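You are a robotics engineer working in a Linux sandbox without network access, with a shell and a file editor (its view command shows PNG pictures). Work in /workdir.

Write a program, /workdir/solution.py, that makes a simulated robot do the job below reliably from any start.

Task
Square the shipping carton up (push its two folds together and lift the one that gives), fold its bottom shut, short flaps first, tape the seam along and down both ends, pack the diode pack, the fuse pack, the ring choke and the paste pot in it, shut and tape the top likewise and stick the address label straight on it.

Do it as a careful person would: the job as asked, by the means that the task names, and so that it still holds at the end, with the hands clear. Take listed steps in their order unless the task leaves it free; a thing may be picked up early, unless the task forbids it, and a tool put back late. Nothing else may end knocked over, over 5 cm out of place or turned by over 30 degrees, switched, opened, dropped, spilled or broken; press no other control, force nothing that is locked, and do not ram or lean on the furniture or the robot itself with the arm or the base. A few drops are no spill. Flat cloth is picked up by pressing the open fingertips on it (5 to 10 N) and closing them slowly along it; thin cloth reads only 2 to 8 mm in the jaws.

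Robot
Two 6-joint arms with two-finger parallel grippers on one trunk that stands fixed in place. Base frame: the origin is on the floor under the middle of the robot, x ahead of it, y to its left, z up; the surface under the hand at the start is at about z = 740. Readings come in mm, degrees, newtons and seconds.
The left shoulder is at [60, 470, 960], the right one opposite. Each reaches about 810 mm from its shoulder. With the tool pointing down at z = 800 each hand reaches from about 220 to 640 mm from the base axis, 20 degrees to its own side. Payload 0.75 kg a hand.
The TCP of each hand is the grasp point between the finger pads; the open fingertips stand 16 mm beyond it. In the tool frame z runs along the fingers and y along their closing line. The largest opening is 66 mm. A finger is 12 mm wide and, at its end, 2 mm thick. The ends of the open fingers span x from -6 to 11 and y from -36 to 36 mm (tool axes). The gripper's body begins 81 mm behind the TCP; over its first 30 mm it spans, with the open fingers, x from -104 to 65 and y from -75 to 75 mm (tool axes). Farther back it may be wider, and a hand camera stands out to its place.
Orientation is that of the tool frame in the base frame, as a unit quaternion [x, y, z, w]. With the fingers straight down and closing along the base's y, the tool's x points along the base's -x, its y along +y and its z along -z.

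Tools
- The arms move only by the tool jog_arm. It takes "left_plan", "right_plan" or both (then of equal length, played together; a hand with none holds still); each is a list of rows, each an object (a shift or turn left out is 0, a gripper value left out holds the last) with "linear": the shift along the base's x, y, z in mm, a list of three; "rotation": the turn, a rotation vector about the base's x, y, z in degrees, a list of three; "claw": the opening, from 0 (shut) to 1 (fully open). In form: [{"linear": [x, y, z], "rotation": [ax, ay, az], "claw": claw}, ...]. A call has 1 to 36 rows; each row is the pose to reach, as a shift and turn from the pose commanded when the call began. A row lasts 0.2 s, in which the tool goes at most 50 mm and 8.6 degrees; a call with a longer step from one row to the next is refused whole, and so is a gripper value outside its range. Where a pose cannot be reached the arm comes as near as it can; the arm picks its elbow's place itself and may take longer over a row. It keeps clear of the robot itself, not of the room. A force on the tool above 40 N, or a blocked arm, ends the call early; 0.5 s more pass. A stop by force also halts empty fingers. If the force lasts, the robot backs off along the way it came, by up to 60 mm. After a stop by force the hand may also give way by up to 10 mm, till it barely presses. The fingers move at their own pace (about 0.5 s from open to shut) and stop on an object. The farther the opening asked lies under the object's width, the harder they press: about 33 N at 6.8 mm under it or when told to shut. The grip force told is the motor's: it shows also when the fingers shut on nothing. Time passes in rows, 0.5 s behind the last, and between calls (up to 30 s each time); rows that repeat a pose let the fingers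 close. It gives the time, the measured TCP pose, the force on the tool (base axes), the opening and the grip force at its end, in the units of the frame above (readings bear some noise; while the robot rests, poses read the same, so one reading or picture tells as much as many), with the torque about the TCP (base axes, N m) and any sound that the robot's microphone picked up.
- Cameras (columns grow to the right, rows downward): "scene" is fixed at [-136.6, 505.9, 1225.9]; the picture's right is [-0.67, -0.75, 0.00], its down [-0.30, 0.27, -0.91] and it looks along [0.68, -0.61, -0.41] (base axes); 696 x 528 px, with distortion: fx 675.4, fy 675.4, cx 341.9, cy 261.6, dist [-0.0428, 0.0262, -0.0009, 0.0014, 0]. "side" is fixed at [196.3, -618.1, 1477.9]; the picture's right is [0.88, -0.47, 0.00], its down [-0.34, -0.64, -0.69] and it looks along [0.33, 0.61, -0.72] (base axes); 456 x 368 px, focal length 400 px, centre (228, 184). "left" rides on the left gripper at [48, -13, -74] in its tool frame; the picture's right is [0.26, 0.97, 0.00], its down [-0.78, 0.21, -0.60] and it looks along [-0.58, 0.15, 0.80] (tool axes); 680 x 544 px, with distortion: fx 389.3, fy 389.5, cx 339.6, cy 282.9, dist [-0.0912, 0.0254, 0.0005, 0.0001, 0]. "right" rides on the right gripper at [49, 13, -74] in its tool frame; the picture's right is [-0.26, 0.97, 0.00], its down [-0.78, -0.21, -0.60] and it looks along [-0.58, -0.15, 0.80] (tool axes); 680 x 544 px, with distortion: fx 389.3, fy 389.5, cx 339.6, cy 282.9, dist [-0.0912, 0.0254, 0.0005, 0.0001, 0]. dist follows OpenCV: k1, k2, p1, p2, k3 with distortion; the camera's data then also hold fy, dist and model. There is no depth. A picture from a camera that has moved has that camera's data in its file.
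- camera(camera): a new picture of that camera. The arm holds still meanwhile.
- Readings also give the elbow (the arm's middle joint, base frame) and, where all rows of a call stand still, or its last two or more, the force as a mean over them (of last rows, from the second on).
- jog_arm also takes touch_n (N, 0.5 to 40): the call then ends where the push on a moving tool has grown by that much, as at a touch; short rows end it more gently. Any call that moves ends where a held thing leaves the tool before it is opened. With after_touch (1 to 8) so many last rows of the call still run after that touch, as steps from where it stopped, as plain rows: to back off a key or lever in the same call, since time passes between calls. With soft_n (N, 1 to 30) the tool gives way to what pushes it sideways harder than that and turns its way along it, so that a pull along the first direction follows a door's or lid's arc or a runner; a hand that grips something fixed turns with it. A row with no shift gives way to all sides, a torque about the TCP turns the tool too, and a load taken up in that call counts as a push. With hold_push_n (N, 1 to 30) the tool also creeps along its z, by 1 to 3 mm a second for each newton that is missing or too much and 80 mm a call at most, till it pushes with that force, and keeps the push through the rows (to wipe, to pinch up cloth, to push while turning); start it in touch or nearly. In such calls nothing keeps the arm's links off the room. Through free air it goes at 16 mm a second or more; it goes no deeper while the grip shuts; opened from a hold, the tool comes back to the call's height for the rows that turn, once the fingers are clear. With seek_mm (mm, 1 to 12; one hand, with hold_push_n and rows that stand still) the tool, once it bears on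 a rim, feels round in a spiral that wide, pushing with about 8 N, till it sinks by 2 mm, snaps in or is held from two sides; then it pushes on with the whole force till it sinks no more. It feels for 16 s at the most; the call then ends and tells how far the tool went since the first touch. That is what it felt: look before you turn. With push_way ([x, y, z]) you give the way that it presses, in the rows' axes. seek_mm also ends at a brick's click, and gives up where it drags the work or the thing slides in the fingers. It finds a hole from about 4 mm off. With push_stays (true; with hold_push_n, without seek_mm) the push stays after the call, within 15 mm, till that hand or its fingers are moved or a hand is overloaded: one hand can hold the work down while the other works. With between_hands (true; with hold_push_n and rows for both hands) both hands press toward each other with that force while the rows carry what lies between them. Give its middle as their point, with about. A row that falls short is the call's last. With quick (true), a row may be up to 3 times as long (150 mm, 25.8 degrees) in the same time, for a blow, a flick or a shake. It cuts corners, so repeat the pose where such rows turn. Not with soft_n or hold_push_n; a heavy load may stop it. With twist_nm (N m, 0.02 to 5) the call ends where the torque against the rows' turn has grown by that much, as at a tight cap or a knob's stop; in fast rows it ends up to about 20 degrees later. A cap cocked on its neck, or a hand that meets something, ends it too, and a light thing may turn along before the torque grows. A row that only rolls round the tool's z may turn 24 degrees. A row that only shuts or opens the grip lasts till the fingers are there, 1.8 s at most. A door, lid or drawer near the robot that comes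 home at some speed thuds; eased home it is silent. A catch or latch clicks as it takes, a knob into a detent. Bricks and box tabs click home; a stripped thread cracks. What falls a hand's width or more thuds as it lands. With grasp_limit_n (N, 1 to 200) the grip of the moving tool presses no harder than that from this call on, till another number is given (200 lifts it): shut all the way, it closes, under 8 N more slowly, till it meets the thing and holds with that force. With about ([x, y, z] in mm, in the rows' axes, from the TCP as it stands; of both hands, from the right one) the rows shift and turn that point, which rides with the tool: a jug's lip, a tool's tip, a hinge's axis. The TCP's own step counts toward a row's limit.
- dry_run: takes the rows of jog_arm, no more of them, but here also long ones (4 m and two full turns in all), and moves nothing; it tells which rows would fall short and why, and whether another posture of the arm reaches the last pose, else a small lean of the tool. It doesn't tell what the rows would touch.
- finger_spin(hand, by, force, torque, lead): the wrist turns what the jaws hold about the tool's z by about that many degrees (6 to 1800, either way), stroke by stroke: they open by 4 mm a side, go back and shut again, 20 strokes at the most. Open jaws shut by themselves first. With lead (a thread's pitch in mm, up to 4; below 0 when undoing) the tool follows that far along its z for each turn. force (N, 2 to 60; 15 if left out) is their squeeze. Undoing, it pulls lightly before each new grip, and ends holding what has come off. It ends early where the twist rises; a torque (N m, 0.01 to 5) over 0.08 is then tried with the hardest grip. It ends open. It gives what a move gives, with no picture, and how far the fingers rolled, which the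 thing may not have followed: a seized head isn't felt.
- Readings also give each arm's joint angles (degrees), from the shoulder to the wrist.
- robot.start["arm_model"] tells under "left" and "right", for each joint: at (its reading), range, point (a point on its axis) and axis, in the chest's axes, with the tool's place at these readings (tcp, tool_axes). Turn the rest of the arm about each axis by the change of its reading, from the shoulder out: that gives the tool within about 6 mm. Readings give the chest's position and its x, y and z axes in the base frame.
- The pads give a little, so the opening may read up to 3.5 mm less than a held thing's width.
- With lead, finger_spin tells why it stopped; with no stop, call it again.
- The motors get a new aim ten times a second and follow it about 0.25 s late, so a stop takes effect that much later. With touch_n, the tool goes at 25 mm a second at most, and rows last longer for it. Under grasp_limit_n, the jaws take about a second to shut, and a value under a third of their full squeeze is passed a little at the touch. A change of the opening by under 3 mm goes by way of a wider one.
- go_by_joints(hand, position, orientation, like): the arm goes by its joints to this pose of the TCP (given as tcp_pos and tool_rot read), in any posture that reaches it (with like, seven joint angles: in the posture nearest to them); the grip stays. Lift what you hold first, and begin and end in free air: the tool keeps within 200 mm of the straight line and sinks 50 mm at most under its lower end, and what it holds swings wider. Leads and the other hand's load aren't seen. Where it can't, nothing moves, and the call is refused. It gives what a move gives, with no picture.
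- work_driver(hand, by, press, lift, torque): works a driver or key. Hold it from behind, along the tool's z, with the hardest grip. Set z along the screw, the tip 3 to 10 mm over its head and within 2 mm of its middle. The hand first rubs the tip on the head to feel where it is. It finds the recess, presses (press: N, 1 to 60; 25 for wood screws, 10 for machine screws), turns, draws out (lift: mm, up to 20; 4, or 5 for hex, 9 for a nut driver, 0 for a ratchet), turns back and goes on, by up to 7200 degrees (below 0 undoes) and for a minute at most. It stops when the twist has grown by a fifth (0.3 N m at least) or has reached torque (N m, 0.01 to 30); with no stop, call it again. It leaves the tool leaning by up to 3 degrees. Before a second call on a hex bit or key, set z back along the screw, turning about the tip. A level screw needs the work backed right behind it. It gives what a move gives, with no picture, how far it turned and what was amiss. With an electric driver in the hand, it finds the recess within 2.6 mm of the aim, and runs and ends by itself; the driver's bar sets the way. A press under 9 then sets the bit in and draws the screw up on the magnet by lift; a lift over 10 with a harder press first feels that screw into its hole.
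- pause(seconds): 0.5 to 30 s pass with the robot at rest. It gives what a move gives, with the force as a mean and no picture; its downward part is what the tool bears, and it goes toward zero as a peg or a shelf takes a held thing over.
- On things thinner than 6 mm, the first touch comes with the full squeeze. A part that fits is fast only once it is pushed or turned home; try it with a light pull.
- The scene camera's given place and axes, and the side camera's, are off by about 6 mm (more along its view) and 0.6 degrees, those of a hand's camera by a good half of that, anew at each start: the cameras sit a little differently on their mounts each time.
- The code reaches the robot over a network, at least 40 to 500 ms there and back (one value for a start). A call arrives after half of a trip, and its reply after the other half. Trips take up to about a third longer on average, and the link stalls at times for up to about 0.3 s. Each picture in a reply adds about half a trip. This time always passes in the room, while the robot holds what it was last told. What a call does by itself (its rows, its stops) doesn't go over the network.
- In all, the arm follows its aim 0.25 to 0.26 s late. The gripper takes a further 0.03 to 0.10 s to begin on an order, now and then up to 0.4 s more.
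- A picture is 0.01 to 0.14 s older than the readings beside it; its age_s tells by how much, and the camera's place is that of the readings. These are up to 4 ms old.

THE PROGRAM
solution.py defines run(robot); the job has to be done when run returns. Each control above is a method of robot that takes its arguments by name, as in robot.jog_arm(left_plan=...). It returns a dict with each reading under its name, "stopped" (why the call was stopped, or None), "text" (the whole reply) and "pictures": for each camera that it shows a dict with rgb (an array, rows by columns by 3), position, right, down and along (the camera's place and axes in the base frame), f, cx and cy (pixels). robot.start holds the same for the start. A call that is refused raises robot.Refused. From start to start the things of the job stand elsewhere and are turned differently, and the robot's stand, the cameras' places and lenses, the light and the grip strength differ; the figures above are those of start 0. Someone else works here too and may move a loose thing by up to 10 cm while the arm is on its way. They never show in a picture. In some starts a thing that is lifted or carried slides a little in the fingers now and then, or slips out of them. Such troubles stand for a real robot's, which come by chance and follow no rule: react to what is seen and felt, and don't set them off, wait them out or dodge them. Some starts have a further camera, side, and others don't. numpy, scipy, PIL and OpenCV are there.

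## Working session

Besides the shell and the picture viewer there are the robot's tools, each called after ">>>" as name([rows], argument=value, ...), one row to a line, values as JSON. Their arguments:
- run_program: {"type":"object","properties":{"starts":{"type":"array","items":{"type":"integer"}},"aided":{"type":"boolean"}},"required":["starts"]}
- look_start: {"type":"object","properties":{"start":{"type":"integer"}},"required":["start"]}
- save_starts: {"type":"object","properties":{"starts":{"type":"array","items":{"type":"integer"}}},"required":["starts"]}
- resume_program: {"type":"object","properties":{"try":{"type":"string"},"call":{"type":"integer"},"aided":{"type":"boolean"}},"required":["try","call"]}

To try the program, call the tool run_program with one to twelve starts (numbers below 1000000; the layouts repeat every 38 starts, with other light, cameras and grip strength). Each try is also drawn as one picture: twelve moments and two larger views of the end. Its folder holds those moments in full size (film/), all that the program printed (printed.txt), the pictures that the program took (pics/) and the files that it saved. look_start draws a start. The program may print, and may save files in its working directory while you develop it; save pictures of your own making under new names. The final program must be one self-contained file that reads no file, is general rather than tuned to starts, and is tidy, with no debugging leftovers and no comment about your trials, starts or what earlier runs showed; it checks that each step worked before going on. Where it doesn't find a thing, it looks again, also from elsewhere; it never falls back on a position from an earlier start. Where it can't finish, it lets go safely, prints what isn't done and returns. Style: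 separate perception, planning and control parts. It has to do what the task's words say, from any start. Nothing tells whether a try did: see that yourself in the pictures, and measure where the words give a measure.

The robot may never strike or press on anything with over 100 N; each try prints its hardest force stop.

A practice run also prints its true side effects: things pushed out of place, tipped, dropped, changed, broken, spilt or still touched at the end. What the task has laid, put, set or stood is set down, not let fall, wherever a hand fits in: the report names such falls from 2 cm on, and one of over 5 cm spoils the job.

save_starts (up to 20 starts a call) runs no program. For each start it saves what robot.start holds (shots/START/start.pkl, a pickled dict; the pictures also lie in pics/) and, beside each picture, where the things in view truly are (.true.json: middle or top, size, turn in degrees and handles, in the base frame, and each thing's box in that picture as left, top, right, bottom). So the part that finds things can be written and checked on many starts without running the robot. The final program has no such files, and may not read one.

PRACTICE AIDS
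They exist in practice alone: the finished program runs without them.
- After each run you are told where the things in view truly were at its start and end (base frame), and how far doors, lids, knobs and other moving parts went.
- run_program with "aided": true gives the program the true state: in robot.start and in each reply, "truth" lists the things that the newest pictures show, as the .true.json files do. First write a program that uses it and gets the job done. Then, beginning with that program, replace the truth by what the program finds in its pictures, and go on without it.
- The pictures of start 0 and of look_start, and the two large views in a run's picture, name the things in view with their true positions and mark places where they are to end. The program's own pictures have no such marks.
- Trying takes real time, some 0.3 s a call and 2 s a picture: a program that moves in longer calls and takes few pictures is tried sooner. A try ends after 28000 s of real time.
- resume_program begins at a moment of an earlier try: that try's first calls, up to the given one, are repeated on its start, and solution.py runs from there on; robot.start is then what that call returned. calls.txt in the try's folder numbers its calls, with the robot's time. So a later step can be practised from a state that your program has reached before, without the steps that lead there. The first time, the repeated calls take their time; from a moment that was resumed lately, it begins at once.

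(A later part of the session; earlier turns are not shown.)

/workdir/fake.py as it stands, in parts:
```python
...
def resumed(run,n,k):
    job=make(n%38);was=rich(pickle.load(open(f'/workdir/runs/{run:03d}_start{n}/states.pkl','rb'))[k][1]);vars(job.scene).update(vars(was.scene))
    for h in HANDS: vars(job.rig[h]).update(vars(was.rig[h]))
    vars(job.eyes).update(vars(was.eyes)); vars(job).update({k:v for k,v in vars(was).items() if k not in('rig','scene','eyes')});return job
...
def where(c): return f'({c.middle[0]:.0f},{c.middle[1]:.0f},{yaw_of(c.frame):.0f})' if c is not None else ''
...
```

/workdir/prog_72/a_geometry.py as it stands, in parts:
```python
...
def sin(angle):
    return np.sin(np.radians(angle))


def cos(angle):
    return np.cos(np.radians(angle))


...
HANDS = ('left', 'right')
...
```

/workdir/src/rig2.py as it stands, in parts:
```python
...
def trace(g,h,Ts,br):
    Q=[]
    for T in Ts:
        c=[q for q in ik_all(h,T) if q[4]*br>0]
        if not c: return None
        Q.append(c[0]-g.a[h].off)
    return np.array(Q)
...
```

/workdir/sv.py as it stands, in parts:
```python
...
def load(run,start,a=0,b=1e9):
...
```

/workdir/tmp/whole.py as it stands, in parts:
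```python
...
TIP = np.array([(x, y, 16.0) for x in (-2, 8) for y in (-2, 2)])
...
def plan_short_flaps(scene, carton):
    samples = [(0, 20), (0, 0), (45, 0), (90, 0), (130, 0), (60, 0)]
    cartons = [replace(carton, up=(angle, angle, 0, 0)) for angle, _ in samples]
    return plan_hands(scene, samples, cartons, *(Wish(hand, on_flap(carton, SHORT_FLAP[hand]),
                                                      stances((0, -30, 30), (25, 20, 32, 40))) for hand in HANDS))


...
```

```bash
cd /workdir && cat prog/e_control.py && for s in 5 14 11 24 0 2 4 7 9 10 17 18; do echo "--- $s"; grep -nE "short" runs/072_start$s/out.txt | head -8 | cut -c1-200; done
```

```text
from c_perception import *
from d_stages import *


# ======================================================================================
# Control: soft joints, so each aim is offset by sag, friction and the push that is wanted
# ======================================================================================

SAG = np.array([0, 0.13, 0.12, 0.7, 0.3, 0])        # degrees for each N m of the arm's own weight
LAG = np.array([0.12, 0.7, 0.42, 0.15, 0.2, 0.1])   # degrees by which friction holds a joint back
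GIVE = np.array([0.7, 0.13, 0.12, 0.7, 0.3, 6])     # degrees for each N m from outside
ROWS_A_CALL, ROW_LIMIT = 36, (48, 8.3)


class Stopped(Trouble):
    """The robot ended a move early."""


def own_weight(hand, joints):
    """The torques that gravity puts on the joints."""
    points, axes, tcp = joint_axes(hand, joints)
    middles = ((points[1] + points[2]) / 2, (points[2] + points[3]) / 2, points[3] + 70 * unit(tcp - points[3]))
    torques = np.zeros(6)
    for middle, mass, carriers in zip(middles, (0.8, 0.9, 0.8), (2, 3, 6)):
        moments = np.cross(middle - points[:carriers], -9.81e-3 * mass * Z)
        torques[:carriers] += (axes[:carriers] * moments).sum(1)
    return torques


def wrench(force=(0, 0, 0), moment=(0, 0, 0)):
    return np.append(force, moment).astype(float)


class Arm:
    """One arm's calibration, readings and aim. Joint angles are true ones: readings plus offsets."""

    def __init__(self, hand, reply):
        self.hand = hand
        self.offsets, self.mount, self.tint = np.zeros(6), MOUNT[hand], None
        self.release()
        self.read(reply)
        self.opening = self.gap
        self.let_be()

    def read(self, reply):
        """Takes the readings in; the pose, which is told more finely, refines the joint angles."""
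        hand = self.hand
        joints = np.delete(np.array(reply[hand + '_joint angles'], float), 2)
        tool = forward(hand, joints)
        rotation = Rotation.from_quat(reply[hand + '_tool_rot']).as_matrix() @ tool[:3, :3].T
        error = np.append((reply[hand + '_tcp_pos'] - tool[:3, 3]) / 1000, np.radians(to_rotvec(rotation)))
        motion = jacobian(hand, joints)
        weighted = motion.T * np.repeat((5.0, 0.35), 3) ** 2
        self.readings = joints + np.degrees(np.linalg.solve(weighted @ motion + np.eye(6), weighted @ error))
        self.gap = reply[hand + '_finger_gap']
        self.force, self.moment = np.array(reply[hand + '_ft_force']), np.array(reply[hand + '_moment'])

    @property
    def joints(self):
        return self.readings + self.offsets

    @property
    def tool(self):
        return forward(self.hand, self.joints)

    @property
    def goal(self):
        return forward(self.hand, self.target)

    @property
    def camera(self):
        return self.tool @ self.mount

    def tool_balls(self, gap=None):
        return np.vstack([finger_balls(round(self.opening if gap is None else gap)), self.load, body_balls(self.hand)])

    def balls(self, berth=0):
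        centres, radii = arm_balls(self.hand, self.target, self.tool_balls())
        return centres, radii + berth

    def aim(self, joints, slack, push):
        """The pose to command so that the arm rests in this posture and pushes as wanted."""
        joints = joints - self.offsets
        return forward(self.hand, joints - SAG * own_weight(self.hand, joints) + LAG * slack
                       + GIVE * (jacobian(self.hand, joints).T @ push))

    def let_be(self):
        """Takes the place where the arm is as its aim, as the robot does after a stop."""
        self.target, self.slack, self.push = self.joints, np.zeros(6), wrench()
        self.command = self.aim(self.joints, self.slack, self.push)

    def ease(self):
        """Makes the place where the arm is its goal, so that with the next move it pushes no more."""
        with_gun = self.held and self.held[0] == 'gun'
        self.target, self.push = self.joints, gun_wrench(self.tool, 0 * Z) if with_gun else wrench()

    def observe(self, gain):
        """Corrects the idea of the commanded pose by where the free arm has come to rest."""
        self.command = blend(self.command, self.aim(self.joints, self.slack, self.push), gain)

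    def hold(self, name, grip):
        self.held, self.load = (name, grip), load_balls(name, grip)

    def release(self):
        self.held, self.load = None, NO_BALLS

    def recalibrate(self, offsets, mount, tint):
        self.target = self.target + offsets - self.offsets
        self.offsets, self.mount, self.tint = offsets, mount, tint


def holds(arm):
    """Whether the jaws stand as far apart as the held thing is thick; a label is too thin to tell."""
    name = arm.held[0]
    return name == 'label' or arm.gap > (GOODS[name][2] - 8 if name in GOODS else 9)


def playable(steps, commands):
    """The hands' steps, each ending in its aim, with more put in where an aim lies too far from the last."""
    finer, last = {hand: [] for hand in steps}, commands
    for row in zip(*steps.values()):
        aims = {hand: step[-1] for hand, step in zip(steps, row)}
        parts = int(max((np.array(apart(last[hand], aims[hand])) / ROW_LIMIT).max() for hand in steps)) + 1
        for hand, step in zip(steps, row):
            finer[hand] += [(*step[:-1], blend(last[hand], aims[hand], (k + 1) / parts)) for k in range(parts)]
        last = aims
    return finer


class Rig:
    """Both arms and the cameras."""

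    def __init__(self, robot, scene):
        self.robot, self.scene = robot, scene
        self.arms = {hand: Arm(hand, robot.start) for hand in HANDS}
        self.heard = ''
        self.rng = np.random.default_rng(0)

    def __getitem__(self, hand):
        return self.arms[hand]

    def take(self, reply):
        if 'left_tcp_pos' in reply:
            for arm in self.arms.values():
                arm.read(reply)
        self.heard += ''.join(line for line in reply['text'].splitlines() if line.startswith('heard'))
        return reply

    def play(self, rows, gaps=None, pushes=None):
        """Plays postures for one or both hands, while the pushes go over to the new ones."""
        gaps, pushes = gaps or {}, pushes or {}
        count = max(map(len, rows.values()))
        steps = {}
        for hand, way in rows.items():
            arm = self[hand]
            arm.opening = gaps.get(hand, arm.opening)
            last, slack, steps[hand] = arm.target, arm.slack, []
            wanted = np.append(pushes.get(hand, arm.push), np.zeros(3))[:6]
            for joints, push in zip(list(way) + [way[-1]] * (count - len(way)), np.linspace(arm.push, wanted, count + 1)[1:]):
                slack, last = np.clip(slack + (joints - last) / 0.12, -1, 1), joints
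                steps[hand].append((joints, slack, push, arm.aim(joints, slack, push)))
        steps = playable(steps, {hand: self[hand].command for hand in rows})
        for first in range(0, max(map(len, steps.values())), ROWS_A_CALL):
            plans = {}
            for hand in rows:
                arm, part = self[hand], steps[hand][first:first + ROWS_A_CALL]
                claw = {'claw': min(gaps[hand] / FULL_GAP, 1.0)} if hand in gaps else {}
                plans[hand + '_plan'] = [dict(linear=(aim[:3, 3] - arm.command[:3, 3]).tolist(), **claw,
                                              rotation=to_rotvec(aim[:3, :3] @ arm.command[:3, :3].T).tolist())
                                         for *_, aim in part]
            reply = self.take(self.robot.jog_arm(**plans))
            for hand in rows:
                arm = self[hand]
                arm.target, arm.slack, arm.push, arm.command = steps[hand][first:first + ROWS_A_CALL][-1]
            if reply['stopped'] or 'out of reach' in reply['text']:
                for hand in HANDS if reply['stopped'] else rows:
                    self[hand].let_be()
                raise Stopped(reply['stopped'] or 'out of reach')

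    def move(self, step=20, turning=6, hold=0, gaps=None, pushes=None, **goals):
        """Straight moves through a pose or a list of poses for each hand, in step with each other."""
        goals = {hand: way if isinstance(way, list) else [way] for hand, way in goals.items()}
        legs = max(map(len, goals.values()))
        goals = {hand: [self[hand].goal] + way + way[-1:] * (legs - len(way)) for hand, way in goals.items()}
        tools = {hand: [] for hand in goals}
        for leg in range(legs):
            spans = np.array([apart(way[leg], way[leg + 1]) for way in goals.values()]) / (step, turning)
            count = max(int(np.ceil(spans.max() - 0.01)), 1)
            for hand, way in goals.items():
                tools[hand] += [blend(way[leg], way[leg + 1], k / count) for k in range(1, count + 1)]
        rows = {hand: postures(hand, way + way[-1:] * hold) for hand, way in tools.items()}
        for hand, way in rows.items():
            if not np.abs(np.diff(np.vstack([self[hand].target, way]), axis=0)).max() < 90:
                raise Trouble(f'the {hand} arm cannot follow a straight way')
        self.play(rows, gaps, pushes)

    def stay(self, rows, gaps=None, pushes=None):
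        """Changes openings or pushes on the spot."""
        self.play({hand: [self[hand].target] * rows for hand in {*(gaps or ()), *(pushes or ())}}, gaps, pushes)

    def travel(self, hand, goal, gap=None, spared=(), hold=0):
        """Goes through free air to a pose or a posture."""
        arm = self[hand]
        goal = np.asarray(goal, float) if np.ndim(goal) == 1 else postures(hand, goal)
        if not np.isfinite(goal).all():
            raise Trouble(f'a pose is out of the {hand} arm\'s reach')
        balls = arm.tool_balls(None if gap is None else max(gap, arm.opening))
        way = free_way(hand, arm.target, goal, balls, self.scene.blocks(*spared), self[OTHER[hand]].balls(12), self.rng)
        self.play({hand: joint_rows(hand, way) + [goal] * hold}, None if gap is None else {hand: gap})
        arm.observe(0.4)

    def settle(self, *hands, within=1.5, tries=3):
        """Brings free hands closer to their goals."""
        for again in range(tries):
            rows = {}
            for hand in hands:
                arm = self[hand]
                distance, angle = apart(arm.tool, arm.goal)
                if distance > within or angle > 0.8:
                    lack = (arm.target - arm.joints) / LAG
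                    overshot = (lack * arm.slack < 0) & (again > 0)     # such a joint has less friction than was allowed for
                    arm.slack = arm.slack + overshot * np.clip(lack, -1, 1)
                    arm.observe(1)
                    rows[hand], arm.target = [arm.target] * 2, arm.joints
            if not rows:
                return
            self.play(rows)

    def feel_down(self, *hands):
        """Lowers the hands until something holds each of them back."""
        for _ in range(7):
            sinking = [hand for hand in hands if (self[hand].tool - self[hand].goal)[2, 3] < 3.5]
            if not sinking:
                return
            self.move(step=3, hold=2, **{hand: shifted(self[hand].goal, -4 * Z) for hand in sinking})
        raise Trouble('the fingertips do not meet the bench')

    def wait(self, seconds):
        self.take(self.robot.pause(seconds=seconds))

    def picture(self, hand):
        picture = self.take(self.robot.camera(camera=hand))['pictures'][hand]
        balls = [np.column_stack(arm_balls(arm.hand, arm.joints, arm.tool_balls(arm.gap))) for arm in self.arms.values()]
        view = View(hand, picture, self[hand].readings, self[hand].camera, np.vstack(balls))
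        view.seen &= view.covered(np.vstack([moved_balls(arm.tool, arm.load) for arm in self.arms.values()])) == 0
        return view if self[hand].tint is None else view.balance(self[hand].tint)
--- 5
16:== 6 folding the short bottom flaps call 182 t0 real 812
21:TROUBLE the short flaps do not go down @ 226 fold_long_flaps>wedge_short_flaps>_t
25:TROUBLE the short flaps do not go down @ 264 fold_long_flaps>wedge_short_flaps>_t
27:TROUBLE the short flaps do not go down @ 285 fold_long_flaps>wedge_short_flaps>_t
29:TROUBLE the short flaps do not go down @ 305 fold_long_flaps>wedge_short_flaps>_t
33:TROUBLE the short flaps do not go down @ 339 fold_long_flaps>wedge_short_flaps>_t
34:339 FAILED ("Trouble(Trouble('the short flaps do not go down'))", ['attempt'])
--- 14
16:== 6 folding the short bottom flaps call 143 t0 real 776
21:TROUBLE the short flaps do not go down @ 193 fold_long_flaps>wedge_short_flaps>_t
25:TROUBLE the short flaps do not go down @ 230 fold_long_flaps>wedge_short_flaps>_t
27:TROUBLE the short flaps do not go down @ 253 fold_long_flaps>wedge_short_flaps>_t
29:TROUBLE the short flaps do not go down @ 273 fold_long_flaps>wedge_short_flaps>_t
31:TROUBLE the short flaps do not go down @ 293 fold_long_flaps>wedge_short_flaps>_t
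32:293 FAILED ("Trouble(Trouble('the short flaps do not go down'))", ['attempt'])
--- 11
23:== 6 folding the short bottom flaps call 248 t0 real 1024
53:== 14 folding the short top flaps call 583 t0 real 2168
--- 24
13:== 6 folding the short bottom flaps call 147 t0 real 809
45:== 14 folding the short top flaps call 479 t0 real 2041
--- 0
18:== 6 folding the short bottom flaps call 191 t0 real 907
49:== 14 folding the short top flaps call 530 t0 real 2000
--- 2
18:== 6 folding the short bottom flaps call 203 t0 real 850
46:== 14 folding the short top flaps call 528 t0 real 1891
--- 4
11:== 6 folding the short bottom flaps call 129 t0 real 654
48:== 14 folding the short top flaps call 550 t0 real 2111
--- 7
13:== 6 folding the short bottom flaps call 137 t0 real 726
--- 9
15:== 6 folding the short bottom flaps call 150 t0 real 764
--- 10
13:== 6 folding the short bottom flaps call 138 t0 real 699
45:== 14 folding the short top flaps call 498 t0 real 1963
--- 17
13:== 6 folding the short bottom flaps call 148 t0 real 725
43:== 14 folding the short top flaps call 482 t0 real 1892
--- 18
13:== 6 folding the short bottom flaps call 152 t0 real 739
51:== 14 folding the short top flaps call 611 t0 real 2249
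```

```bash
cd /workdir && cat dev.py && cat build.py && cat tmp/u6.py && cat t.sh && cat fake.py | head -80
```

```text
import sys, pickle, glob, time, traceback, os
np.set_printoptions(precision=1, suppress=True, linewidth=200)
class Spy:
    """counts calls, keeps pictures and truth"""
    def __init__(s, robot): s.r=robot; s.start=robot.start; s.Refused=robot.Refused; s.n=0; s.truth={}; s.last=robot.start; s.note(robot.start)
    def note(s, rep):
        s.fresh={t['name'].replace('shipping carton','c'):t for t in rep.get('truth') or []}; s.truth.update(s.fresh); s.last=rep
    def __getattr__(s, name):
        def call(**kw):
            rep=getattr(s.r,name)(**kw); s.n+=1; s.note(rep)
            extra=[l for l in rep['text'].split('\n') if not l.startswith(('stops so far','t:','left_','right_','chest','left joints','right joints'))]
            if extra and name!='camera' and extra!=['heard: rip']: print(s.n,'!!',extra)
            return rep
        return call
SHOTS=[]; SPY=None; STAGE=['']; TRACE=open('trace.txt','w',buffering=1) if 'runs' in os.getcwd() else None
def callers(): return '>'.join(f.name for f in traceback.extract_stack() if f.name not in('run','attempt','<module>','callers','picture','play','call','<listcomp>') and 'solution' in f.filename)
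_init=View.__init__
def init(self,hand,picture,readings,frame,arms):
    _init(self,hand,picture,readings,frame,arms)
    p=dict(picture); p['jpg']=cv2.imencode('.png',p.pop('rgb'))[1]
    SHOTS.append(dict(n=SPY.n,stage=STAGE[0],cam=hand,pic=p,frame=frame,arms=arms,readings=readings,truth=dict(SPY.truth),fresh=list(SPY.fresh),tag=callers(),scene=pickle.dumps(plain(JOB.scene)),tint=JOB.rig[hand].tint))
View.__init__=init
_play=Rig.play
def play(self,rows,gaps=None,pushes=None):
    try: _play(self,rows,gaps,pushes)
    finally:
        if TRACE: print(SPY.n,f"t{SPY.last.get('t',0):.0f}",callers(),state(*rows),tr(),things(),file=TRACE)
        if any(k in callers() for k in SETTINGS.get('snap',())) and 'settle' not in callers(): snap()
def snap():
    for cam in SETTINGS.get('cams',('side',)):
        try: cv2.imwrite(f'snap_{SPY.n:03d}_{cam}.png',SPY.camera(camera=cam)['pictures'][cam]['rgb'][...,::-1])
        except SPY.Refused: pass
def things():
    out=''
    for a in JOB.rig.arms.values():
        name=a.held[0] if a.held else 'gun' if a.hand=='right' and 'gun' in callers() else None
        t=SPY.fresh.get({'gun':'red tape gun','label':'address label'}.get(name,name))
        if t: out+=f" {name}:{np.array(t['centre'],int)}y{t['yaw']:.0f}t{t['tilt']} intool{apply(inverse(a.tool),t['centre']).round().astype(int)}"+(f" M{(a.moment@a.tool[:3,:3])[2]:.2f}" if name=='gun' else '')
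    return out+(''.join(' '+l for l in SPY.last['text'].splitlines() if l.startswith('heard')))
Rig.play=play
def plain(x):
    if isinstance(x,(Arm,Rig,Scene,Job,Carton,Eyes)): return ('@',type(x).__name__,{k:plain(v) for k,v in vars(x).items() if k!='robot' and not(k in('scene','rig') and isinstance(x,(Rig,Eyes)))})
    if isinstance(x,dict): return {k:plain(v) for k,v in x.items()}
    if isinstance(x,tuple) and x and isinstance(x[0],Carton): return [plain(v) for v in x]
    return x
def rich(x):
    if isinstance(x,tuple) and len(x)==3 and isinstance(x[0],str) and x[0]=='@':
        o=object.__new__(globals()[x[1]]); vars(o).update({k:rich(v) for k,v in x[2].items()}); return o
    if isinstance(x,dict): return {k:rich(v) for k,v in x.items()}
    if isinstance(x,list): return [rich(v) for v in x]
    return x
_trouble=Trouble.__init__
def _t(self,*a): _trouble(self,*a); self.where=f'{SPY.n if SPY else 0} {callers()}'
Trouble.__init__=_t
Trouble.__str__=lambda self: f'TROUBLE {self.args[0].args[0] if isinstance(self.args[0],Trouble) else self.args[0]} @ {self.where}'
def tr():
    T=SPY.fresh if SPY else {}
    c=T.get('c')
    return ' '.join(f"{''.join(w[0] for w in k.split()[1:])}={t['now']:.0f}" for k,t in sorted(T.items()) if 'now' in t and abs(t['now'])>1.4 and abs(t['now']-90)>3.5 and (k not in('c back wall','c right wall') or 'c left wall' not in T))+(f" c{np.array(c['centre'],int)}y{c['yaw']:.0f}t{c['tilt']}" if c else '')
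def state(*hands):
    g=JOB.rig
    return ' '.join(f'|{h[0]} {apply(g[h].tool,FINGERTIP).round().astype(int)} e{(g[h].tool-g[h].goal)[:3,3].round().astype(int)} F{g[h].force.round().astype(int)} g{g[h].gap:.1f}/{SPY.last.get(h+"_grip_force",0):.0f}' for h in hands).replace('[ ','[').replace('  ',' ')
def dbg(tag, *hands): print(SPY.n if SPY else '',tag,state(*hands),tr())
def mine():
    c=JOB.scene.carton
    return '' if c is None else f"mine{apply(c.frame,(0,-WIDTH/2-1.75,0)).round().astype(int)}y{yaw_of(c.frame):.0f} sk{c.skew:.0f} up{np.array(c.up,int)}"
_see=Eyes.see_carton
def see(self,*a,**k):
    was=mine(); v=_see(self,*a,**k); print(SPY.n,'  see',was,'->',mine(),'| true',tr()); return v
Eyes.see_carton=see
for _k in ('drag','draw','carry'):
    def _w(self,goal,*a,_f=getattr(Job,_k),_k=_k,**k):
        print(SPY.n,'  '+_k,goal.middle[:2].round(),round(yaw_of(goal.frame))); return _f(self,goal,*a,**k)
    setattr(Job,_k,_w)
TRIES=SETTINGS.get('tries',TRIES)
if os.path.exists('/workdir/patch.py'): exec(open('/workdir/patch.py').read())
def run(robot):
    global SPY, JOB
    sys.stdout=open('out.txt','w',buffering=1); SPY=Spy(robot); JOB=job=Job(SPY); first=0; states={}; t0=time.time()
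    if 'resume' in SETTINGS:
        r,first=SETTINGS['resume']; n=os.getcwd().split('start')[-1]; states=pickle.load(open(f'/workdir/runs/{r:03d}_start{n}/states.pkl','rb'))
        SPY.n,was,SPY.truth=states[first]; was=rich(was); vars(job.scene).update(vars(was.scene))
        for h in HANDS: vars(job.rig[h]).update(vars(was.rig[h]))
        vars(job.eyes).update(vars(was.eyes)); vars(job).update({k:v for k,v in vars(was).items() if k not in('rig','scene','eyes')}); job.rig.rng=was.rig.rng; job.rig.take(robot.start)
    try:
        for k,(name,stage) in list(enumerate(job.stages()))[first:SETTINGS.get('until',99)]:
            if k not in SETTINGS.get('only',range(99)): continue
            states[k]=pickle.loads(pickle.dumps((SPY.n,plain(job),SPY.truth))); STAGE[0]=k; print(f"== {k} {name} call {SPY.n} t{SPY.last.get('t',0):.0f} real {time.time()-t0:.0f}")
            try: job.attempt(stage) if not SETTINGS.get('once') else stage()
            except Trouble as e:
                if k not in SETTINGS.get('goon',()): raise
                print(SPY.n,'SKIPPED',repr(e)); job.give_up()
            states[k+1]=pickle.loads(pickle.dumps((SPY.n,plain(job),SPY.truth)))
            pickle.dump(states,open('states.pkl','wb'))
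    except Exception as e:
        print(SPY.n,'FAILED',(repr(e),[f.name for f in traceback.extract_tb(e.__traceback__)[1:]]) if isinstance(e,Trouble) else traceback.format_exc(limit=-4))
        try: job.give_up()
        except Exception as e: print(SPY.n,'give_up FAILED',traceback.format_exc(limit=-2))
    print(f"== end call {SPY.n} t{SPY.last.get('t',0):.0f} real {time.time()-t0:.0f} cpu {time.process_time():.0f}")
    pickle.dump(states,open('states.pkl','wb')); pickle.dump(SHOTS,open('shots.pkl','wb'))
"""build.py [final] | [key=value ...]: writes solution.py; the dev form loads dev.py with those settings."""
import glob,re,sys
parts=[re.sub(r'^(from [a-z]_\w+ import \*\n)+\s*','',open(p).read()) for p in sorted(glob.glob('/workdir/prog/[a-z]_*.py'))]
code='\n\n'.join(parts)
open('/workdir/tmp/whole.py','w').write(code)
if sys.argv[1:]!=['final']:
    code+=f"\n\nSETTINGS = dict({', '.join(sys.argv[1:])})\n"+open('/workdir/dev.py').read()
open('/workdir/solution.py','w').write(code)
from fake import *
run,n,k=map(int,sys.argv[1:4]); job=resumed(run,n,k); LOG=[]
_sh=Job.shove_feeder
Job.shove_feeder=lambda self,sh:(LOG.append(f'shove{sh[:2].round()}'),_sh(self,sh))
for kk in ('drag','draw','carry'):
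    def w(self,goal,f=getattr(Job,kk),k=kk):
        LOG.append(k+where(goal));return f(self,goal)
    setattr(Job,kk,w)
for i,(name,stage) in list(enumerate(job.stages()))[k:]:
    t=time.process_time()
    try: stage()
    except Exception as e:
        print(n,'FAIL',i,name,LOG,traceback.format_exc(limit=-3) if not isinstance(e,Trouble) else (e,[f.name for f in traceback.extract_tb(e.__traceback__)[1:]]));break
    LOG.append(f'[{i}:{time.process_time()-t:.0f}s]')
else: print(n,'ok',' '.join(LOG))
#!/bin/bash
# t.sh run start first last : compact trace
awk -v a=$3 -v b=$4 '$1>=a && $1<=b' /workdir/runs/$(printf %03d $1)_start$2/trace.txt | grep -v "${5:-NOTHING}" | sed -E 's/^([0-9]+) t[0-9]+ [a-z_]+>/\1 /; s/roll_tape>//; s/>move//; s/_w>//; s/gun:[^i]*t([0-9]+) in/t\1 /; s/\[ +/[/g; s/ +/ /g' | cut -c1-230
"""Offline stand-in for the robot: the arms simply go where they are told."""
import sys,pickle,time,traceback,os
os.system('cd /workdir; cp solution.py tmp/keep.py; python build.py final; cp tmp/keep.py solution.py') if __name__=='__main__' and 'nobuild' not in os.environ else 0
G={};exec(compile(open('/workdir/tmp/whole.py').read(),'/workdir/tmp/whole.py','exec'),G);globals().update({k:v for k,v in G.items() if k!='__name__'})
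np.set_printoptions(precision=1,suppress=True,linewidth=200)
LAY=pickle.load(open('/workdir/tmp/layouts.pkl','rb'))
class Fake:
    class Refused(Exception): pass
    def __init__(s,n): s.start=pickle.load(open(f'/workdir/shots/{n}/start.pkl','rb'))
COUNT=dict(calls=0,rows=0,pics=0);VERBOSE='v' in os.environ
def play(self,rows,gaps=None,pushes=None):
    n=max(map(len,rows.values()));COUNT['calls']+=(n+35)//36;COUNT['rows']+=n
    for h,w in rows.items():
        a=self[h];w=np.array(w);m=joint_margin(w).min()
        if m<-3: print('   margin',h,round(m),w[joint_margin(w).argmin()].round(),[f.name for f in traceback.extract_stack()[-5:-2]])
        tools=[a.aim(q,0,np.zeros(6)) for q in np.vstack([a.target,w])]
        d=np.max([apart(p,q) for p,q in zip(tools,tools[1:])],axis=0)
        if d[0]>48 or d[1]>8.3: print('   step',h,d,[f.name for f in traceback.extract_stack()[-5:-2]])
        a.target=w[-1];a.readings=w[-1]-a.offsets
        if gaps and h in gaps: a.opening=gaps[h];a.gap=gaps[h] or (22 if a.held and a.held[0]=='gun' else 40)
    self.heard+='rip'
def picture(self,c): COUNT['pics']+=1
def feel_down(self,*hands): self.move(**{h:shifted(self[h].goal,-6*Z) for h in hands})
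Rig.play=play;Rig.picture=picture;Rig.wait=lambda s,t:None;Rig.feel_down=feel_down
def truth(n):
    T=LAY[n];F={}
    def fr(k,z,dy=0): return flat_pose(*T[k]['centre'][:2],z,T[k]['yaw']+dy)
    F['flat carton']=fr('c',740)@pose(None,(70,0,0))
    F['label']=fr('address label',815,90) if 'address label' in T else fr('label feeder',815,90)@pose(None,(-26,0,0)) if 'label feeder' in T else flat_pose(344,214,815,0)
    have=[k for k in GOODS if k in T]
    off={'diode pack':(-42,38),'fuse pack':(55,38),'ring choke':(-45,-38),'paste pot':(50,-38)}
    F['tray']=fr('goods tray',740) if 'goods tray' in T else fr(have[0],740)@pose(None,(*(-np.array(off[have[0]])),0)) if have else flat_pose(560,200,740,-83)
    for k in GOODS: F[k]=fr(k,745) if k in T else F['tray']@pose(None,(*off[k],5))
    if 'red tape gun' in T: F['gun']=fr('red tape gun',769)@pose(None,(142.6,-47.5,0))
    else: F['gun']=flat_pose(480,min(flat_carton(F['flat carton']).points()[:,1].min()-95,-440),769,8)@pose(None,(142.6,-47.5,0))
    F['card']=[block(flat_pose(*(np.array(T['carton leaflet']['centre'][:2])-(96,0) if 'carton leaflet' in T else (680,-110)),740,0)@pose(rot_y(30)),(0,-225,-20),(40,225,305))]
    F['edge']=flat_pose({5:330,9:230,15:230,24:230,27:230,36:230,37:230,4:230}.get(n,280),-200,740,0)
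    return F
def make(n):
    F=truth(n);job=Job(Fake(n))
    def cal(): job.scene.card=F['card']
    job.calibrate=cal
    def find(self,name,near,hands,reach=130,swing=180,rise=0,distance=340,wanted=2,views=()):
        views=[];first=job.scene.carton is None
        for (side,far),hand in zip(VIEWPOINTS,itertools.cycle(hands)):
            views+=self.look(hand,apply(near,LOOKS[name].centre),side,66,distance*far)
            if len(views)>=wanted: return (F[name] if first else near),views
        raise Trouble('cannot look at '+name)
    Eyes.find=find
    G['locate']=lambda views,name,near,*a:(F[name] if job.scene.carton is None else near,1)
    G['locate_carton']=lambda views,c,*a:(c,1 if views else -1)
    G['wedge_depth']=lambda *a:0
    G['roller_force']=lambda *a:6.4;G['find_edge']=lambda *a:F['edge'];G['giving_way']=lambda v,m:m;G['taped_way']=lambda v,c:c;G['share_of']=lambda *a:1
    for k in dir(Eyes):
        if k.startswith('confirm'): setattr(Eyes,k,lambda *a,**k:COUNT.update(pics=COUNT['pics']+1))
    return job
def surveyed(n):
    job=make(n);job.calibrate();job.survey();return job
def rich(x):
    if isinstance(x,tuple) and len(x)==3 and isinstance(x[0],str) and x[0]=='@':
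        o=object.__new__(G[x[1]]); vars(o).update({k:rich(v) for k,v in x[2].items()}); return o
    if isinstance(x,dict): return {k:rich(v) for k,v in x.items()}
    if isinstance(x,list): return [rich(v) for v in x]
    return x
def resumed(run,n,k):
    job=make(n%38);was=rich(pickle.load(open(f'/workdir/runs/{run:03d}_start{n}/states.pkl','rb'))[k][1]);vars(job.scene).update(vars(was.scene))
    for h in HANDS: vars(job.rig[h]).update(vars(was.rig[h]))
    vars(job.eyes).update(vars(was.eyes)); vars(job).update({k:v for k,v in vars(was).items() if k not in('rig','scene','eyes')});return job
def gaps(job,h):
    a=job.rig[h];c,r=arm_balls(h,a.target,a.tool_balls());o=job.rig[OTHER[h]].balls()
    return a.target.round(),{k:round(float(block_gaps(c,r,v))) for k,v in job.scene.solids().items() if block_gaps(c,r,v)<40},round(float(ball_gaps(c,r,*o)))
def where(c): return f'({c.middle[0]:.0f},{c.middle[1]:.0f},{yaw_of(c.frame):.0f})' if c is not None else ''
if __name__=='__main__':
    _sh=Job.shove_feeder
    Job.shove_feeder=lambda self,sh:(LOG.append(f'shove{sh[:2].round()}'),_sh(self,sh))
    for k in ('drag','draw','carry'):
        def w(self,goal,f=getattr(Job,k),k=k):
            LOG.append(k+where(goal));return f(self,goal)
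        setattr(Job,k,w)
    for n in map(int,sys.argv[1:]):
```

```bash
cd /workdir && ./t.sh 72 5 186 226 "travel" | cut -c1-220; sed -n 1,169p prog/d_planning.py
```

```text
187 approach |l [405 6 950] e[1 -1 0] F[-7 7 0] g0.0/23 |r [450 -243 950] e[-1 1 0] F[3 0 4] g0.2/26 lbf=3 c[355 -132 856]y-80t90 
188 move |l [408 -12 949] e[1 2 -1] F[-8 10 -2] g0.0/24 |r [449 -225 949] e[1 -1 -1] F[-9 -4 0] g0.2/26 lbf=3 c[355 -132 856]y-80t90 
189 move |l [417 -35 944] e[5 5 -2] F[-10 15 1] g0.0/23 |r [449 -208 945] e[6 -11 -1] F[-8 -9 1] g0.2/26 lbf=29 rbf=18 c[357 -129 856]y-80t90 
190 move |l [421 -54 927] e[5 6 -2] F[-9 14 2] g0.0/23 |r [445 -183 928] e[6 -7 -1] F[2 -3 7] g0.2/25 lbf=58 rbf=55 c[357 -129 856]y-81t90 
191 move |l [422 -64 907] e[5 5 0] F[-7 10 3] g0.0/23 |r [443 -174 906] e[5 -7 0] F[3 -2 8] g0.2/27 lbf=86 c[356 -129 856]y-81t90 
192 move |l [418 -66 885] e[2 0 3] F[0 -2 7] g0.0/23 |r [440 -172 881] e[2 -2 0] F[3 2 6] g0.2/26 lbf=111 rbf=118 c[356 -129 856]y-81t90 
193 move |l [418 -64 887] e[3 -7 21] F[11 -17 8] g0.0/23 |r [442 -172 873] e[2 8 8] F[3 6 17] g0.2/26 lbf=109 rbf=126 c[358 -128 856]y-80t90 
195 move |l [415 -60 926] e[-1 1 -3] F[11 -13 -3] g0.0/23 |r [437 -175 926] e[-1 1 -2] F[0 1 -6] g0.2/26 lbf=64 rbf=76 c[357 -129 856]y-81t90 
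196 leave |l [409 -21 973] e[0 2 -2] F[10 -12 -1] g0.0/23 |r [444 -200 982] e[1 1 -1] F[0 1 -5] g0.2/26 lbf=64 rbf=76 c[357 -129 856]y-81t90 
204 bring>draw>approach |r [359 -127 943] e[0 0 0] F[1 1 4] g29.9/0 lbf=64 rbf=76 c[357 -129 856]y-81t90 
205 bring>draw>stay |r [359 -127 942] e[0 0 0] F[2 1 7] g2.5/33 lbf=64 rbf=76 c[358 -129 856]y-81t90 
206 bring>draw |r [441 -227 943] e[-1 -1 -1] F[-11 -5 -4] g2.5/33 lbf=64 rbf=76 c[441 -228 858]y-11t90 
207 bring>draw |r [443 -226 942] e[0 0 -1] F[-2 0 5] g2.5/33 lbf=64 rbf=76 c[443 -226 857]y-11t90 
208 bring>draw>stay |r [442 -226 941] e[0 1 -2] F[-2 -1 2] g26.3/0 lbf=64 rbf=76 c[443 -226 856]y-11t90 
209 bring>draw>leave |r [440 -227 989] e[-3 -1 1] F[1 1 -6] g26.3/0 lbf=64 rbf=76 c[443 -226 856]y-11t90 
217 approach |l [473 -38 927] e[-1 1 -1] F[-9 8 1] g65.8/0 lbf=64 rbf=76 c[443 -226 856]y-11t90 
218 wedge_short_flaps |r [456 -173 905] e[0 1 0] F[1 0 4] g46.1/0 lbf=64 rbf=76 c[443 -226 856]y-11t90 
219 wedge_short_flaps>stay |r [456 -172 906] e[0 2 1] F[1 0 9] g49.8/0 lbf=63 rbf=74 c[443 -226 856]y-11t90 
220 wedge_short_flaps |r [457 -170 904] e[1 4 6] F[4 3 17] g48.2/0 btf=3 lbf=66 rbf=76 c[443 -225 856]y-11t90 
221 wedge_short_flaps |r [458 -170 901] e[1 4 9] F[7 5 21] g46.2/0 btf=3 lbf=69 rbf=79 c[443 -225 856]y-11t90 
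222 wedge_short_flaps |r [458 -170 899] e[1 4 13] F[4 2 24] g45.1/0 btf=3 lbf=71 rbf=80 c[443 -225 856]y-11t90 
223 wedge_short_flaps |r [458 -170 897] e[2 4 16] F[2 0 26] g43.9/0 btf=3 lbf=72 rbf=82 c[443 -224 856]y-11t90 
224 wedge_short_flaps |r [459 -170 895] e[2 4 15] F[0 -1 27] g43.2/0 btf=3 lbf=74 rbf=83 c[443 -224 856]y-11t90 
225 wedge_short_flaps |r [459 -170 892] e[2 4 12] F[2 2 25] g41.7/0 btf=3 lbf=76 rbf=86 c[443 -224 856]y-11t90 
226 wedge_short_flaps |r [457 -174 879] e[0 0 -2] F[3 2 16] g39.6/0 rbf=97 c[440 -228 856]y-11t90 
from b_models import *


# ======================================================================================
# Planning: clearances, free ways, and the choice among ways to hold the hand
# ======================================================================================

JOINT_WEIGHT = np.array([1.5, 1.5, 1.2, 0.5, 0.6, 0.3])
AMPLE = 20.0           # a margin beyond which one way is as safe as another
GRAZING = -15.0        # the score of a way that lacks 5 mm or degrees, which the generous models make up for
STANDOFF = 45.0
STRETCHED_ELBOW, FREE_ELBOW, LOADED_ELBOW = 42.0, 48.0, 62.0    # a straighter arm reads its own weight as an overload


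def block_gaps(centres, radii, blocks):
    """For each posture the least distance between its balls and the blocks."""
    least = np.full(centres.shape[:-2], np.inf)
    if centres.size == 0:
        return least
    cloud = centres.reshape(-1, 3)
    low, high = cloud.min(0) - 120, cloud.max(0) + 120
    for frame, half in blocks:
        reach = np.abs(frame[:3, :3]) @ half
        if (frame[:3, 3] - reach < high).all() and (frame[:3, 3] + reach > low).all():
            beyond = np.abs((centres - frame[:3, 3]) @ frame[:3, :3]) - half
            outside = np.maximum(beyond, 0)
            distance = np.sqrt(np.einsum('...i,...i', outside, outside))
            least = np.minimum(least, (np.where(distance > 0, distance, beyond.max(-1) - 5) - radii).min(-1))
    return least


def ball_gaps(centres, radii, others, other_radii):
    """For each posture the least distance between its balls and some other balls."""
    square = (centres ** 2).sum(-1)[..., None] + (others ** 2).sum(-1) - 2 * centres @ others.T
    return ((np.sqrt(np.maximum(square, 0)) - other_radii).min(-1) - radii).min(-1)


def joint_margin(joints, elbow=FREE_ELBOW):
    """How far each posture keeps from the joints' ends, the wrist's singularity and a straight elbow."""
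    low = JOINT_LOW + (0, 0, elbow - 12, 0, 6, 0)
    return np.nan_to_num(np.minimum(joints - low, JOINT_HIGH - joints).min(-1) - 5, nan=-99)


@dataclass
class Reach:
    """What a hand has to keep clear of along a row of poses.

    The whole hand clears the blocks; only its body clears those of near, which holds a list of
    blocks for each pose; other holds the other arm's balls for each pose.
    """
    hand: str
    blocks: list
    near: list = None
    gap: float = 0
    load: np.ndarray = field(default_factory=lambda: NO_BALLS)
    elbow: float = FREE_ELBOW
    other: list = None

    def margins(self, ways, steps=None):
        """The least margin, in mm or degrees, of each of several equally long rows of tool poses."""
        joints = postures(self.hand, np.array(ways))
        margin = joint_margin(joints, self.elbow).min(-1)
        margin[np.nan_to_num(np.abs(np.diff(joints, axis=1))).max((1, 2), initial=0) > 150] = -99
        chosen = np.flatnonzero(margin > -10)
        front = np.vstack([finger_balls(round(self.gap)), self.load])
        for column, step in enumerate(steps or range(joints.shape[1])):
            centres, radii = arm_balls(self.hand, joints[chosen, column], np.vstack([front, body_balls(self.hand)]))
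            gaps = block_gaps(centres, radii, self.blocks)
            if self.near:
                gaps = np.minimum(gaps, block_gaps(centres[:, len(front):], radii[len(front):], self.near[step]))
            if self.other:
                gaps = np.minimum(gaps, ball_gaps(centres, radii, *self.other[step]))
            margin[chosen] = np.minimum(margin[chosen], gaps)
            chosen = chosen[margin[chosen] > -10]
        return margin

    def best(self, tool, samples, options, standoff=0):
        """Of the options, each a cost and a value, the one whose poses tool(value, *sample) leave most margin.

        The hand comes in and leaves along its fingers by standoff. Returns the margin less the
        cost, and the function tool with that value filled in.
        """
        steps = [0, *range(len(samples)), len(samples) - 1]
        backs = np.zeros((len(steps), 1))
        backs[[0, -1]] = standoff
        kept = slice(None) if standoff else slice(1, -1)
        best, options = (-np.inf, -np.inf, None), sorted(options, key=lambda option: option[0])
        for first in range(0, len(options), 24):
            costs, values = zip(*options[first:first + 24])
            if AMPLE - costs[0] <= best[0]:
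                break
            ways = np.array([[tool(value, *sample) for sample in samples] for value in values])[:, steps]
            ways[..., :3, 3] -= backs * ways[..., :3, 2]
            margins = self.margins(ways[:, kept], steps[kept])
            scores = np.where(margins < 0, margins - 10, np.maximum(np.minimum(margins, AMPLE) - costs, margins / 10))
            pick = int(np.argmax(scores + margins / 100))
            best = max(best, (scores[pick], margins[pick], values[pick]), key=lambda found: found[:2])
        return best[0], functools.partial(tool, best[2])


def free_way(hand, start, goal, tool_balls, blocks, other, rng, berth=20.0):
    """Postures to pass through from start to goal; the berth shrinks only where an end lies closer."""
    def gaps(joints):
        centres, radii = arm_balls(hand, joints, tool_balls)
        return np.minimum(block_gaps(centres, radii, blocks), ball_gaps(centres, radii, *other))

    def span(difference):
        return np.linalg.norm(difference * JOINT_WEIGHT, axis=-1)

    ends = np.array([start, goal])
    end_gaps = gaps(ends)

    def clear(a, b):
        joints = np.linspace(a, b, int(span(b - a) / 2) + 2)[1:]
        needed = np.minimum(berth, (end_gaps - 1 + 1.5 * span(joints[:, None] - ends)).min(1))
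        return gaps(joints) > needed

    def grow(tree, toward):
        """Extends the tree; tells whether it grew and whether it got there."""
        nearest = int(np.argmin(span(np.array([node for node, _ in tree]) - toward)))
        node = tree[nearest][0]
        free = clear(node, toward)
        count = len(free) if free.all() else int(np.argmin(free)) - 1
        if count > 0:
            tree.append((node + (toward - node) * count / len(free), nearest))
        return count > 0, count == len(free)

    def to_root(tree):
        index, nodes = len(tree) - 1, []
        while index is not None:
            node, index = tree[index]
            nodes.append(node)
        return nodes

    def shortened(way):
        for _ in range(40):
            along = np.append(0, np.cumsum(span(np.diff(way, axis=0))))
            cut = np.sort(rng.uniform(-0.15, 1.15, 2).clip(0, 1)) * along[-1]
            a, b = np.array([np.interp(cut, along, joint) for joint in way.T]).T
            if ((along > cut[0]) & (along < cut[1])).any() and clear(a, b).all():
                way = np.vstack([way[along < cut[0]], a, b, way[along > cut[1]]])
        return way

    if clear(start, goal).all():
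        return ends
    trees = ([(start, None)], [(goal, None)])
    low = np.maximum(ends.min(0) - (25, 55, 10, 50, 50, 50), np.minimum(JOINT_LOW + (10, 10, 50, 10, 16, 10), ends.min(0)))
    high = np.minimum(ends.max(0) + (25, 10, 45, 50, 50, 50), np.maximum(JOINT_HIGH - 10, ends.max(0)))
    for attempt in range(300):
        first, second = trees[attempt % 2], trees[1 - attempt % 2]
        nearby = (first[rng.integers(len(first))][0] + rng.normal(0, 9, 6) / JOINT_WEIGHT).clip(low, high)
        if grow(first, nearby if attempt % 6 > 3 else low + rng.random(6) * (high - low))[0] and grow(second, first[-1][0])[1]:
            return shortened(np.array(to_root(trees[0])[::-1] + to_root(trees[1])[1:]))
    if berth > 6:
        return free_way(hand, start, goal, tool_balls, blocks, other, rng, berth / 2)
    raise Trouble(f'no free way for the {hand} arm')


def joint_rows(hand, way):
    """The way cut into postures that lie one row apart."""
    rows = []
    for a, b in zip(way, way[1:]):
        for count in itertools.count(max(int(np.abs(b - a).max() / 10), 1)):
            part = np.linspace(a, b, count + 1)
            tools = [forward(hand, joints) for joints in part]
            if (np.max([apart(p, q) for p, q in zip(tools, tools[1:])], axis=0) < (30, 6.5)).all():
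                break
        rows += list(part[1:])
    return rows
```

```bash
cd /workdir && python build.py final && grep -n "def leaning" -A14 prog/a_geometry.py prog/b_models.py | head -40; grep -n "def touching" -A12 prog/*.py; grep -n "def wedge_depth" -A14 prog/*.py
cat > tmp/v1.py <<'E'
from fake import *
import re
SEC=np.array([(x,y,-20.) for x in (-12,17) for y in (-16,16)])
def bend(st):
    tip=(TIP@st.T); sec=SEC@st.T
    # plane through tip edge at angle th: normal n=(cos th,0,sin th)
    for th in range(140,80,-1):
        n=np.array([cos(th),0,sin(th)])
        if (sec@n).min()>(tip@n).min(): return th
    return 80
for n in (5,14,11,24,0,2,4,7,9,10,17,18):
    st=pickle.load(open(f'/workdir/runs/072_start{n}/states.pkl','rb'))
    lines=[l for l in open(f'/workdir/runs/072_start{n}/trace.txt') if 'fold_short_flaps>move' in l]
    res=[re.findall(r'([lr][bt]f)=(-?\d+)',l) for l in lines]
    for k,i in ((7,5),(15,12)):
        if k not in st or len(res)<=i: continue
        job=resumed(72,n,k); c=job.scene.carton
        plan=plan_short_flaps(job.scene,c)
        out=[]
        for h in HANDS:
            s=plan.tools[h].args[0]
            out.append((h[0],round(np.degrees(np.arccos(-s[2,2]))),bend(s)))
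        print(n,k,where(c),round(plan.score,1),out,res[i],res[i+1])
E
./py tmp/v1.py
```

```text
prog/a_geometry.py:94:def leaning(azimuth, lean, roll):
prog/a_geometry.py-95-    """Tool axes: fingers down, the wrist leaning toward the azimuth; at roll 0 the camera is below."""
prog/a_geometry.py-96-    return rot_z(azimuth) @ rot_y(lean) @ np.diag([1.0, -1.0, -1.0]) @ rot_z(roll)
prog/a_geometry.py-97-
prog/a_geometry.py-98-
prog/a_geometry.py-99-def pose(rotation=None, position=(0, 0, 0)):
prog/a_geometry.py-100-    matrix = np.eye(4)
prog/a_geometry.py-101-    if rotation is not None:
prog/a_geometry.py-102-        matrix[:3, :3] = rotation
prog/a_geometry.py-103-    matrix[:3, 3] = position
prog/a_geometry.py-104-    return matrix
prog/a_geometry.py-105-
prog/a_geometry.py-106-
prog/a_geometry.py-107-def flat_pose(x, y, z, yaw):
prog/a_geometry.py-108-    return pose(rot_z(yaw), (x, y, z))
prog/a_geometry.py:207:def touching(rotation, point, normal, gap=0.0):
prog/a_geometry.py-208-    """Tool pose whose foremost fingertip corner lies in the face through point with that normal."""
prog/a_geometry.py-209-    local = rotation.T @ normal
prog/a_geometry.py-210-    lead = 5 * abs(local[0]) + (gap / 2 + 2) * abs(local[1])
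prog/a_geometry.py-211-    return with_tip_at(rotation, point + lead * normal)
prog/b_models.py:43:def wedge_depth(width, gap):
prog/b_models.py-44-    """How far behind their tips the tapering fingers, at that opening, fill a slot of that width."""
prog/b_models.py-45-    return np.interp((width - gap) / 2, (2, 8, 16, 22), (0, 16, 36, 56))
prog/b_models.py-46-
prog/b_models.py-47-
prog/b_models.py-48-@functools.cache
prog/b_models.py-49-def body_balls(hand):
prog/b_models.py-50-    camera = 13 * SIDE[hand]
prog/b_models.py-51-    return np.vstack([balls_in((-24, -78, -97), (24, 78, -97), 17), balls_in((-5, 0, -215), (-5, 0, -100), 36),
prog/b_models.py-52-                      balls_in((33, camera - 21, -86), (66, camera + 21, -86), 16),
prog/b_models.py-53-                      balls_in((25, camera, -105), (55, camera, -105), 14),
prog/b_models.py-54-                      balls_in((-108, -27, -117), (-35, 27, -117), 22),
prog/b_models.py-55-                      [(-99, y, z, 8) for y in (-19, 19) for z in (-103, -131)]])
prog/b_models.py-56-
prog/b_models.py-57-
5 7 (430,-117,-80) 14.8 [('l', 40, 114), ('r', 25, 129)] [('lbf', '109'), ('rbf', '126')] [('lbf', '64'), ('rbf', '76')]
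14 7 (375,-89,-100) 16.2 [('l', 32, 122), ('r', 25, 129)] [('lbf', '110'), ('rbf', '126')] [('lbf', '68'), ('rbf', '75')]
11 7 (435,-48,-80) 17.7 [('l', 25, 129), ('r', 25, 129)] [('lbf', '126'), ('rbf', '126')] [('lbf', '75'), ('rbf', '75')]
11 15 (442,-131,-55) 12.1 [('l', 32, 122), ('r', 20, 134)] [('ltf', '131'), ('rtf', '118')] [('ltf', '79'), ('rtf', '70')]
24 7 (313,-185,-84) 14.8 [('l', 40, 114), ('r', 25, 129)] [('lbf', '115'), ('rbf', '126')] [('lbf', '68'), ('rbf', '75')]
24 15 (458,-130,-59) 13.0 [('l', 32, 122), ('r', 20, 134)] [('ltf', '131'), ('rtf', '118')] [('ltf', '79'), ('rtf', '70')]
0 7 (425,-45,-68) 17.7 [('l', 25, 129), ('r', 25, 129)] [('lbf', '125'), ('rbf', '126')] [('lbf', '74'), ('rbf', '75')]
0 15 (454,-130,-59) 13.0 [('l', 32, 122), ('r', 20, 134)] [('ltf', '131'), ('rtf', '118')] [('ltf', '79'), ('rtf', '70')]
2 7 (421,0,-69) 15.1 [('l', 25, 129), ('r', 32, 122)] [('lbf', '125'), ('rbf', '119')] [('lbf', '75'), ('rbf', '71')]
2 15 (470,-122,-64) 12.0 [('l', 32, 122), ('r', 25, 129)] [('ltf', '126'), ('rtf', '118')] [('ltf', '76'), ('rtf', '70')]
4 7 (327,-202,-85) 13.3 [('l', 40, 118), ('r', 25, 129)] [('lbf', '115'), ('rbf', '126')] [('lbf', '68'), ('rbf', '75')]
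4 15 (459,-132,-59) 11.9 [('l', 32, 122), ('r', 20, 134)] [('ltf', '127'), ('rtf', '118')] [('ltf', '76'), ('rtf', '70')]
7 7 (434,-11,-89) 17.7 [('l', 25, 129), ('r', 25, 129)] [('lbf', '126'), ('rbf', '126')] [('lbf', '75'), ('rbf', '75')]
9 7 (435,-34,-70) 16.2 [('l', 25, 129), ('r', 32, 122)] [('lbf', '125'), ('rbf', '119')] [('lbf', '75'), ('rbf', '71')]
10 7 (444,-13,-89) 17.7 [('l', 25, 129), ('r', 25, 129)] [('lbf', '126'), ('rbf', '126')] [('lbf', '75'), ('rbf', '75')]
10 15 (405,-164,-42) 13.0 [('l', 40, 118), ('r', 20, 134)] [('ltf', '126'), ('rtf', '116')] [('ltf', '76'), ('rtf', '69')]
17 7 (356,-178,-90) 12.8 [('l', 40, 118), ('r', 25, 129)] [('lbf', '116'), ('rbf', '126')] [('lbf', '68'), ('rbf', '75')]
17 15 (412,-184,-49) 9.5 [('l', 40, 118), ('r', 25, 129)] [('ltf', '127'), ('rtf', '115')] [('ltf', '76'), ('rtf', '68')]
18 7 (387,-166,-80) 14.8 [('l', 40, 114), ('r', 25, 129)] [('lbf', '115'), ('rbf', '126')] [('lbf', '68'), ('rbf', '75')]
18 15 (406,-164,-43) 13.1 [('l', 40, 118), ('r', 20, 134)] [('ltf', '131'), ('rtf', '116')] [('ltf', '79'), ('rtf', '69')]
```

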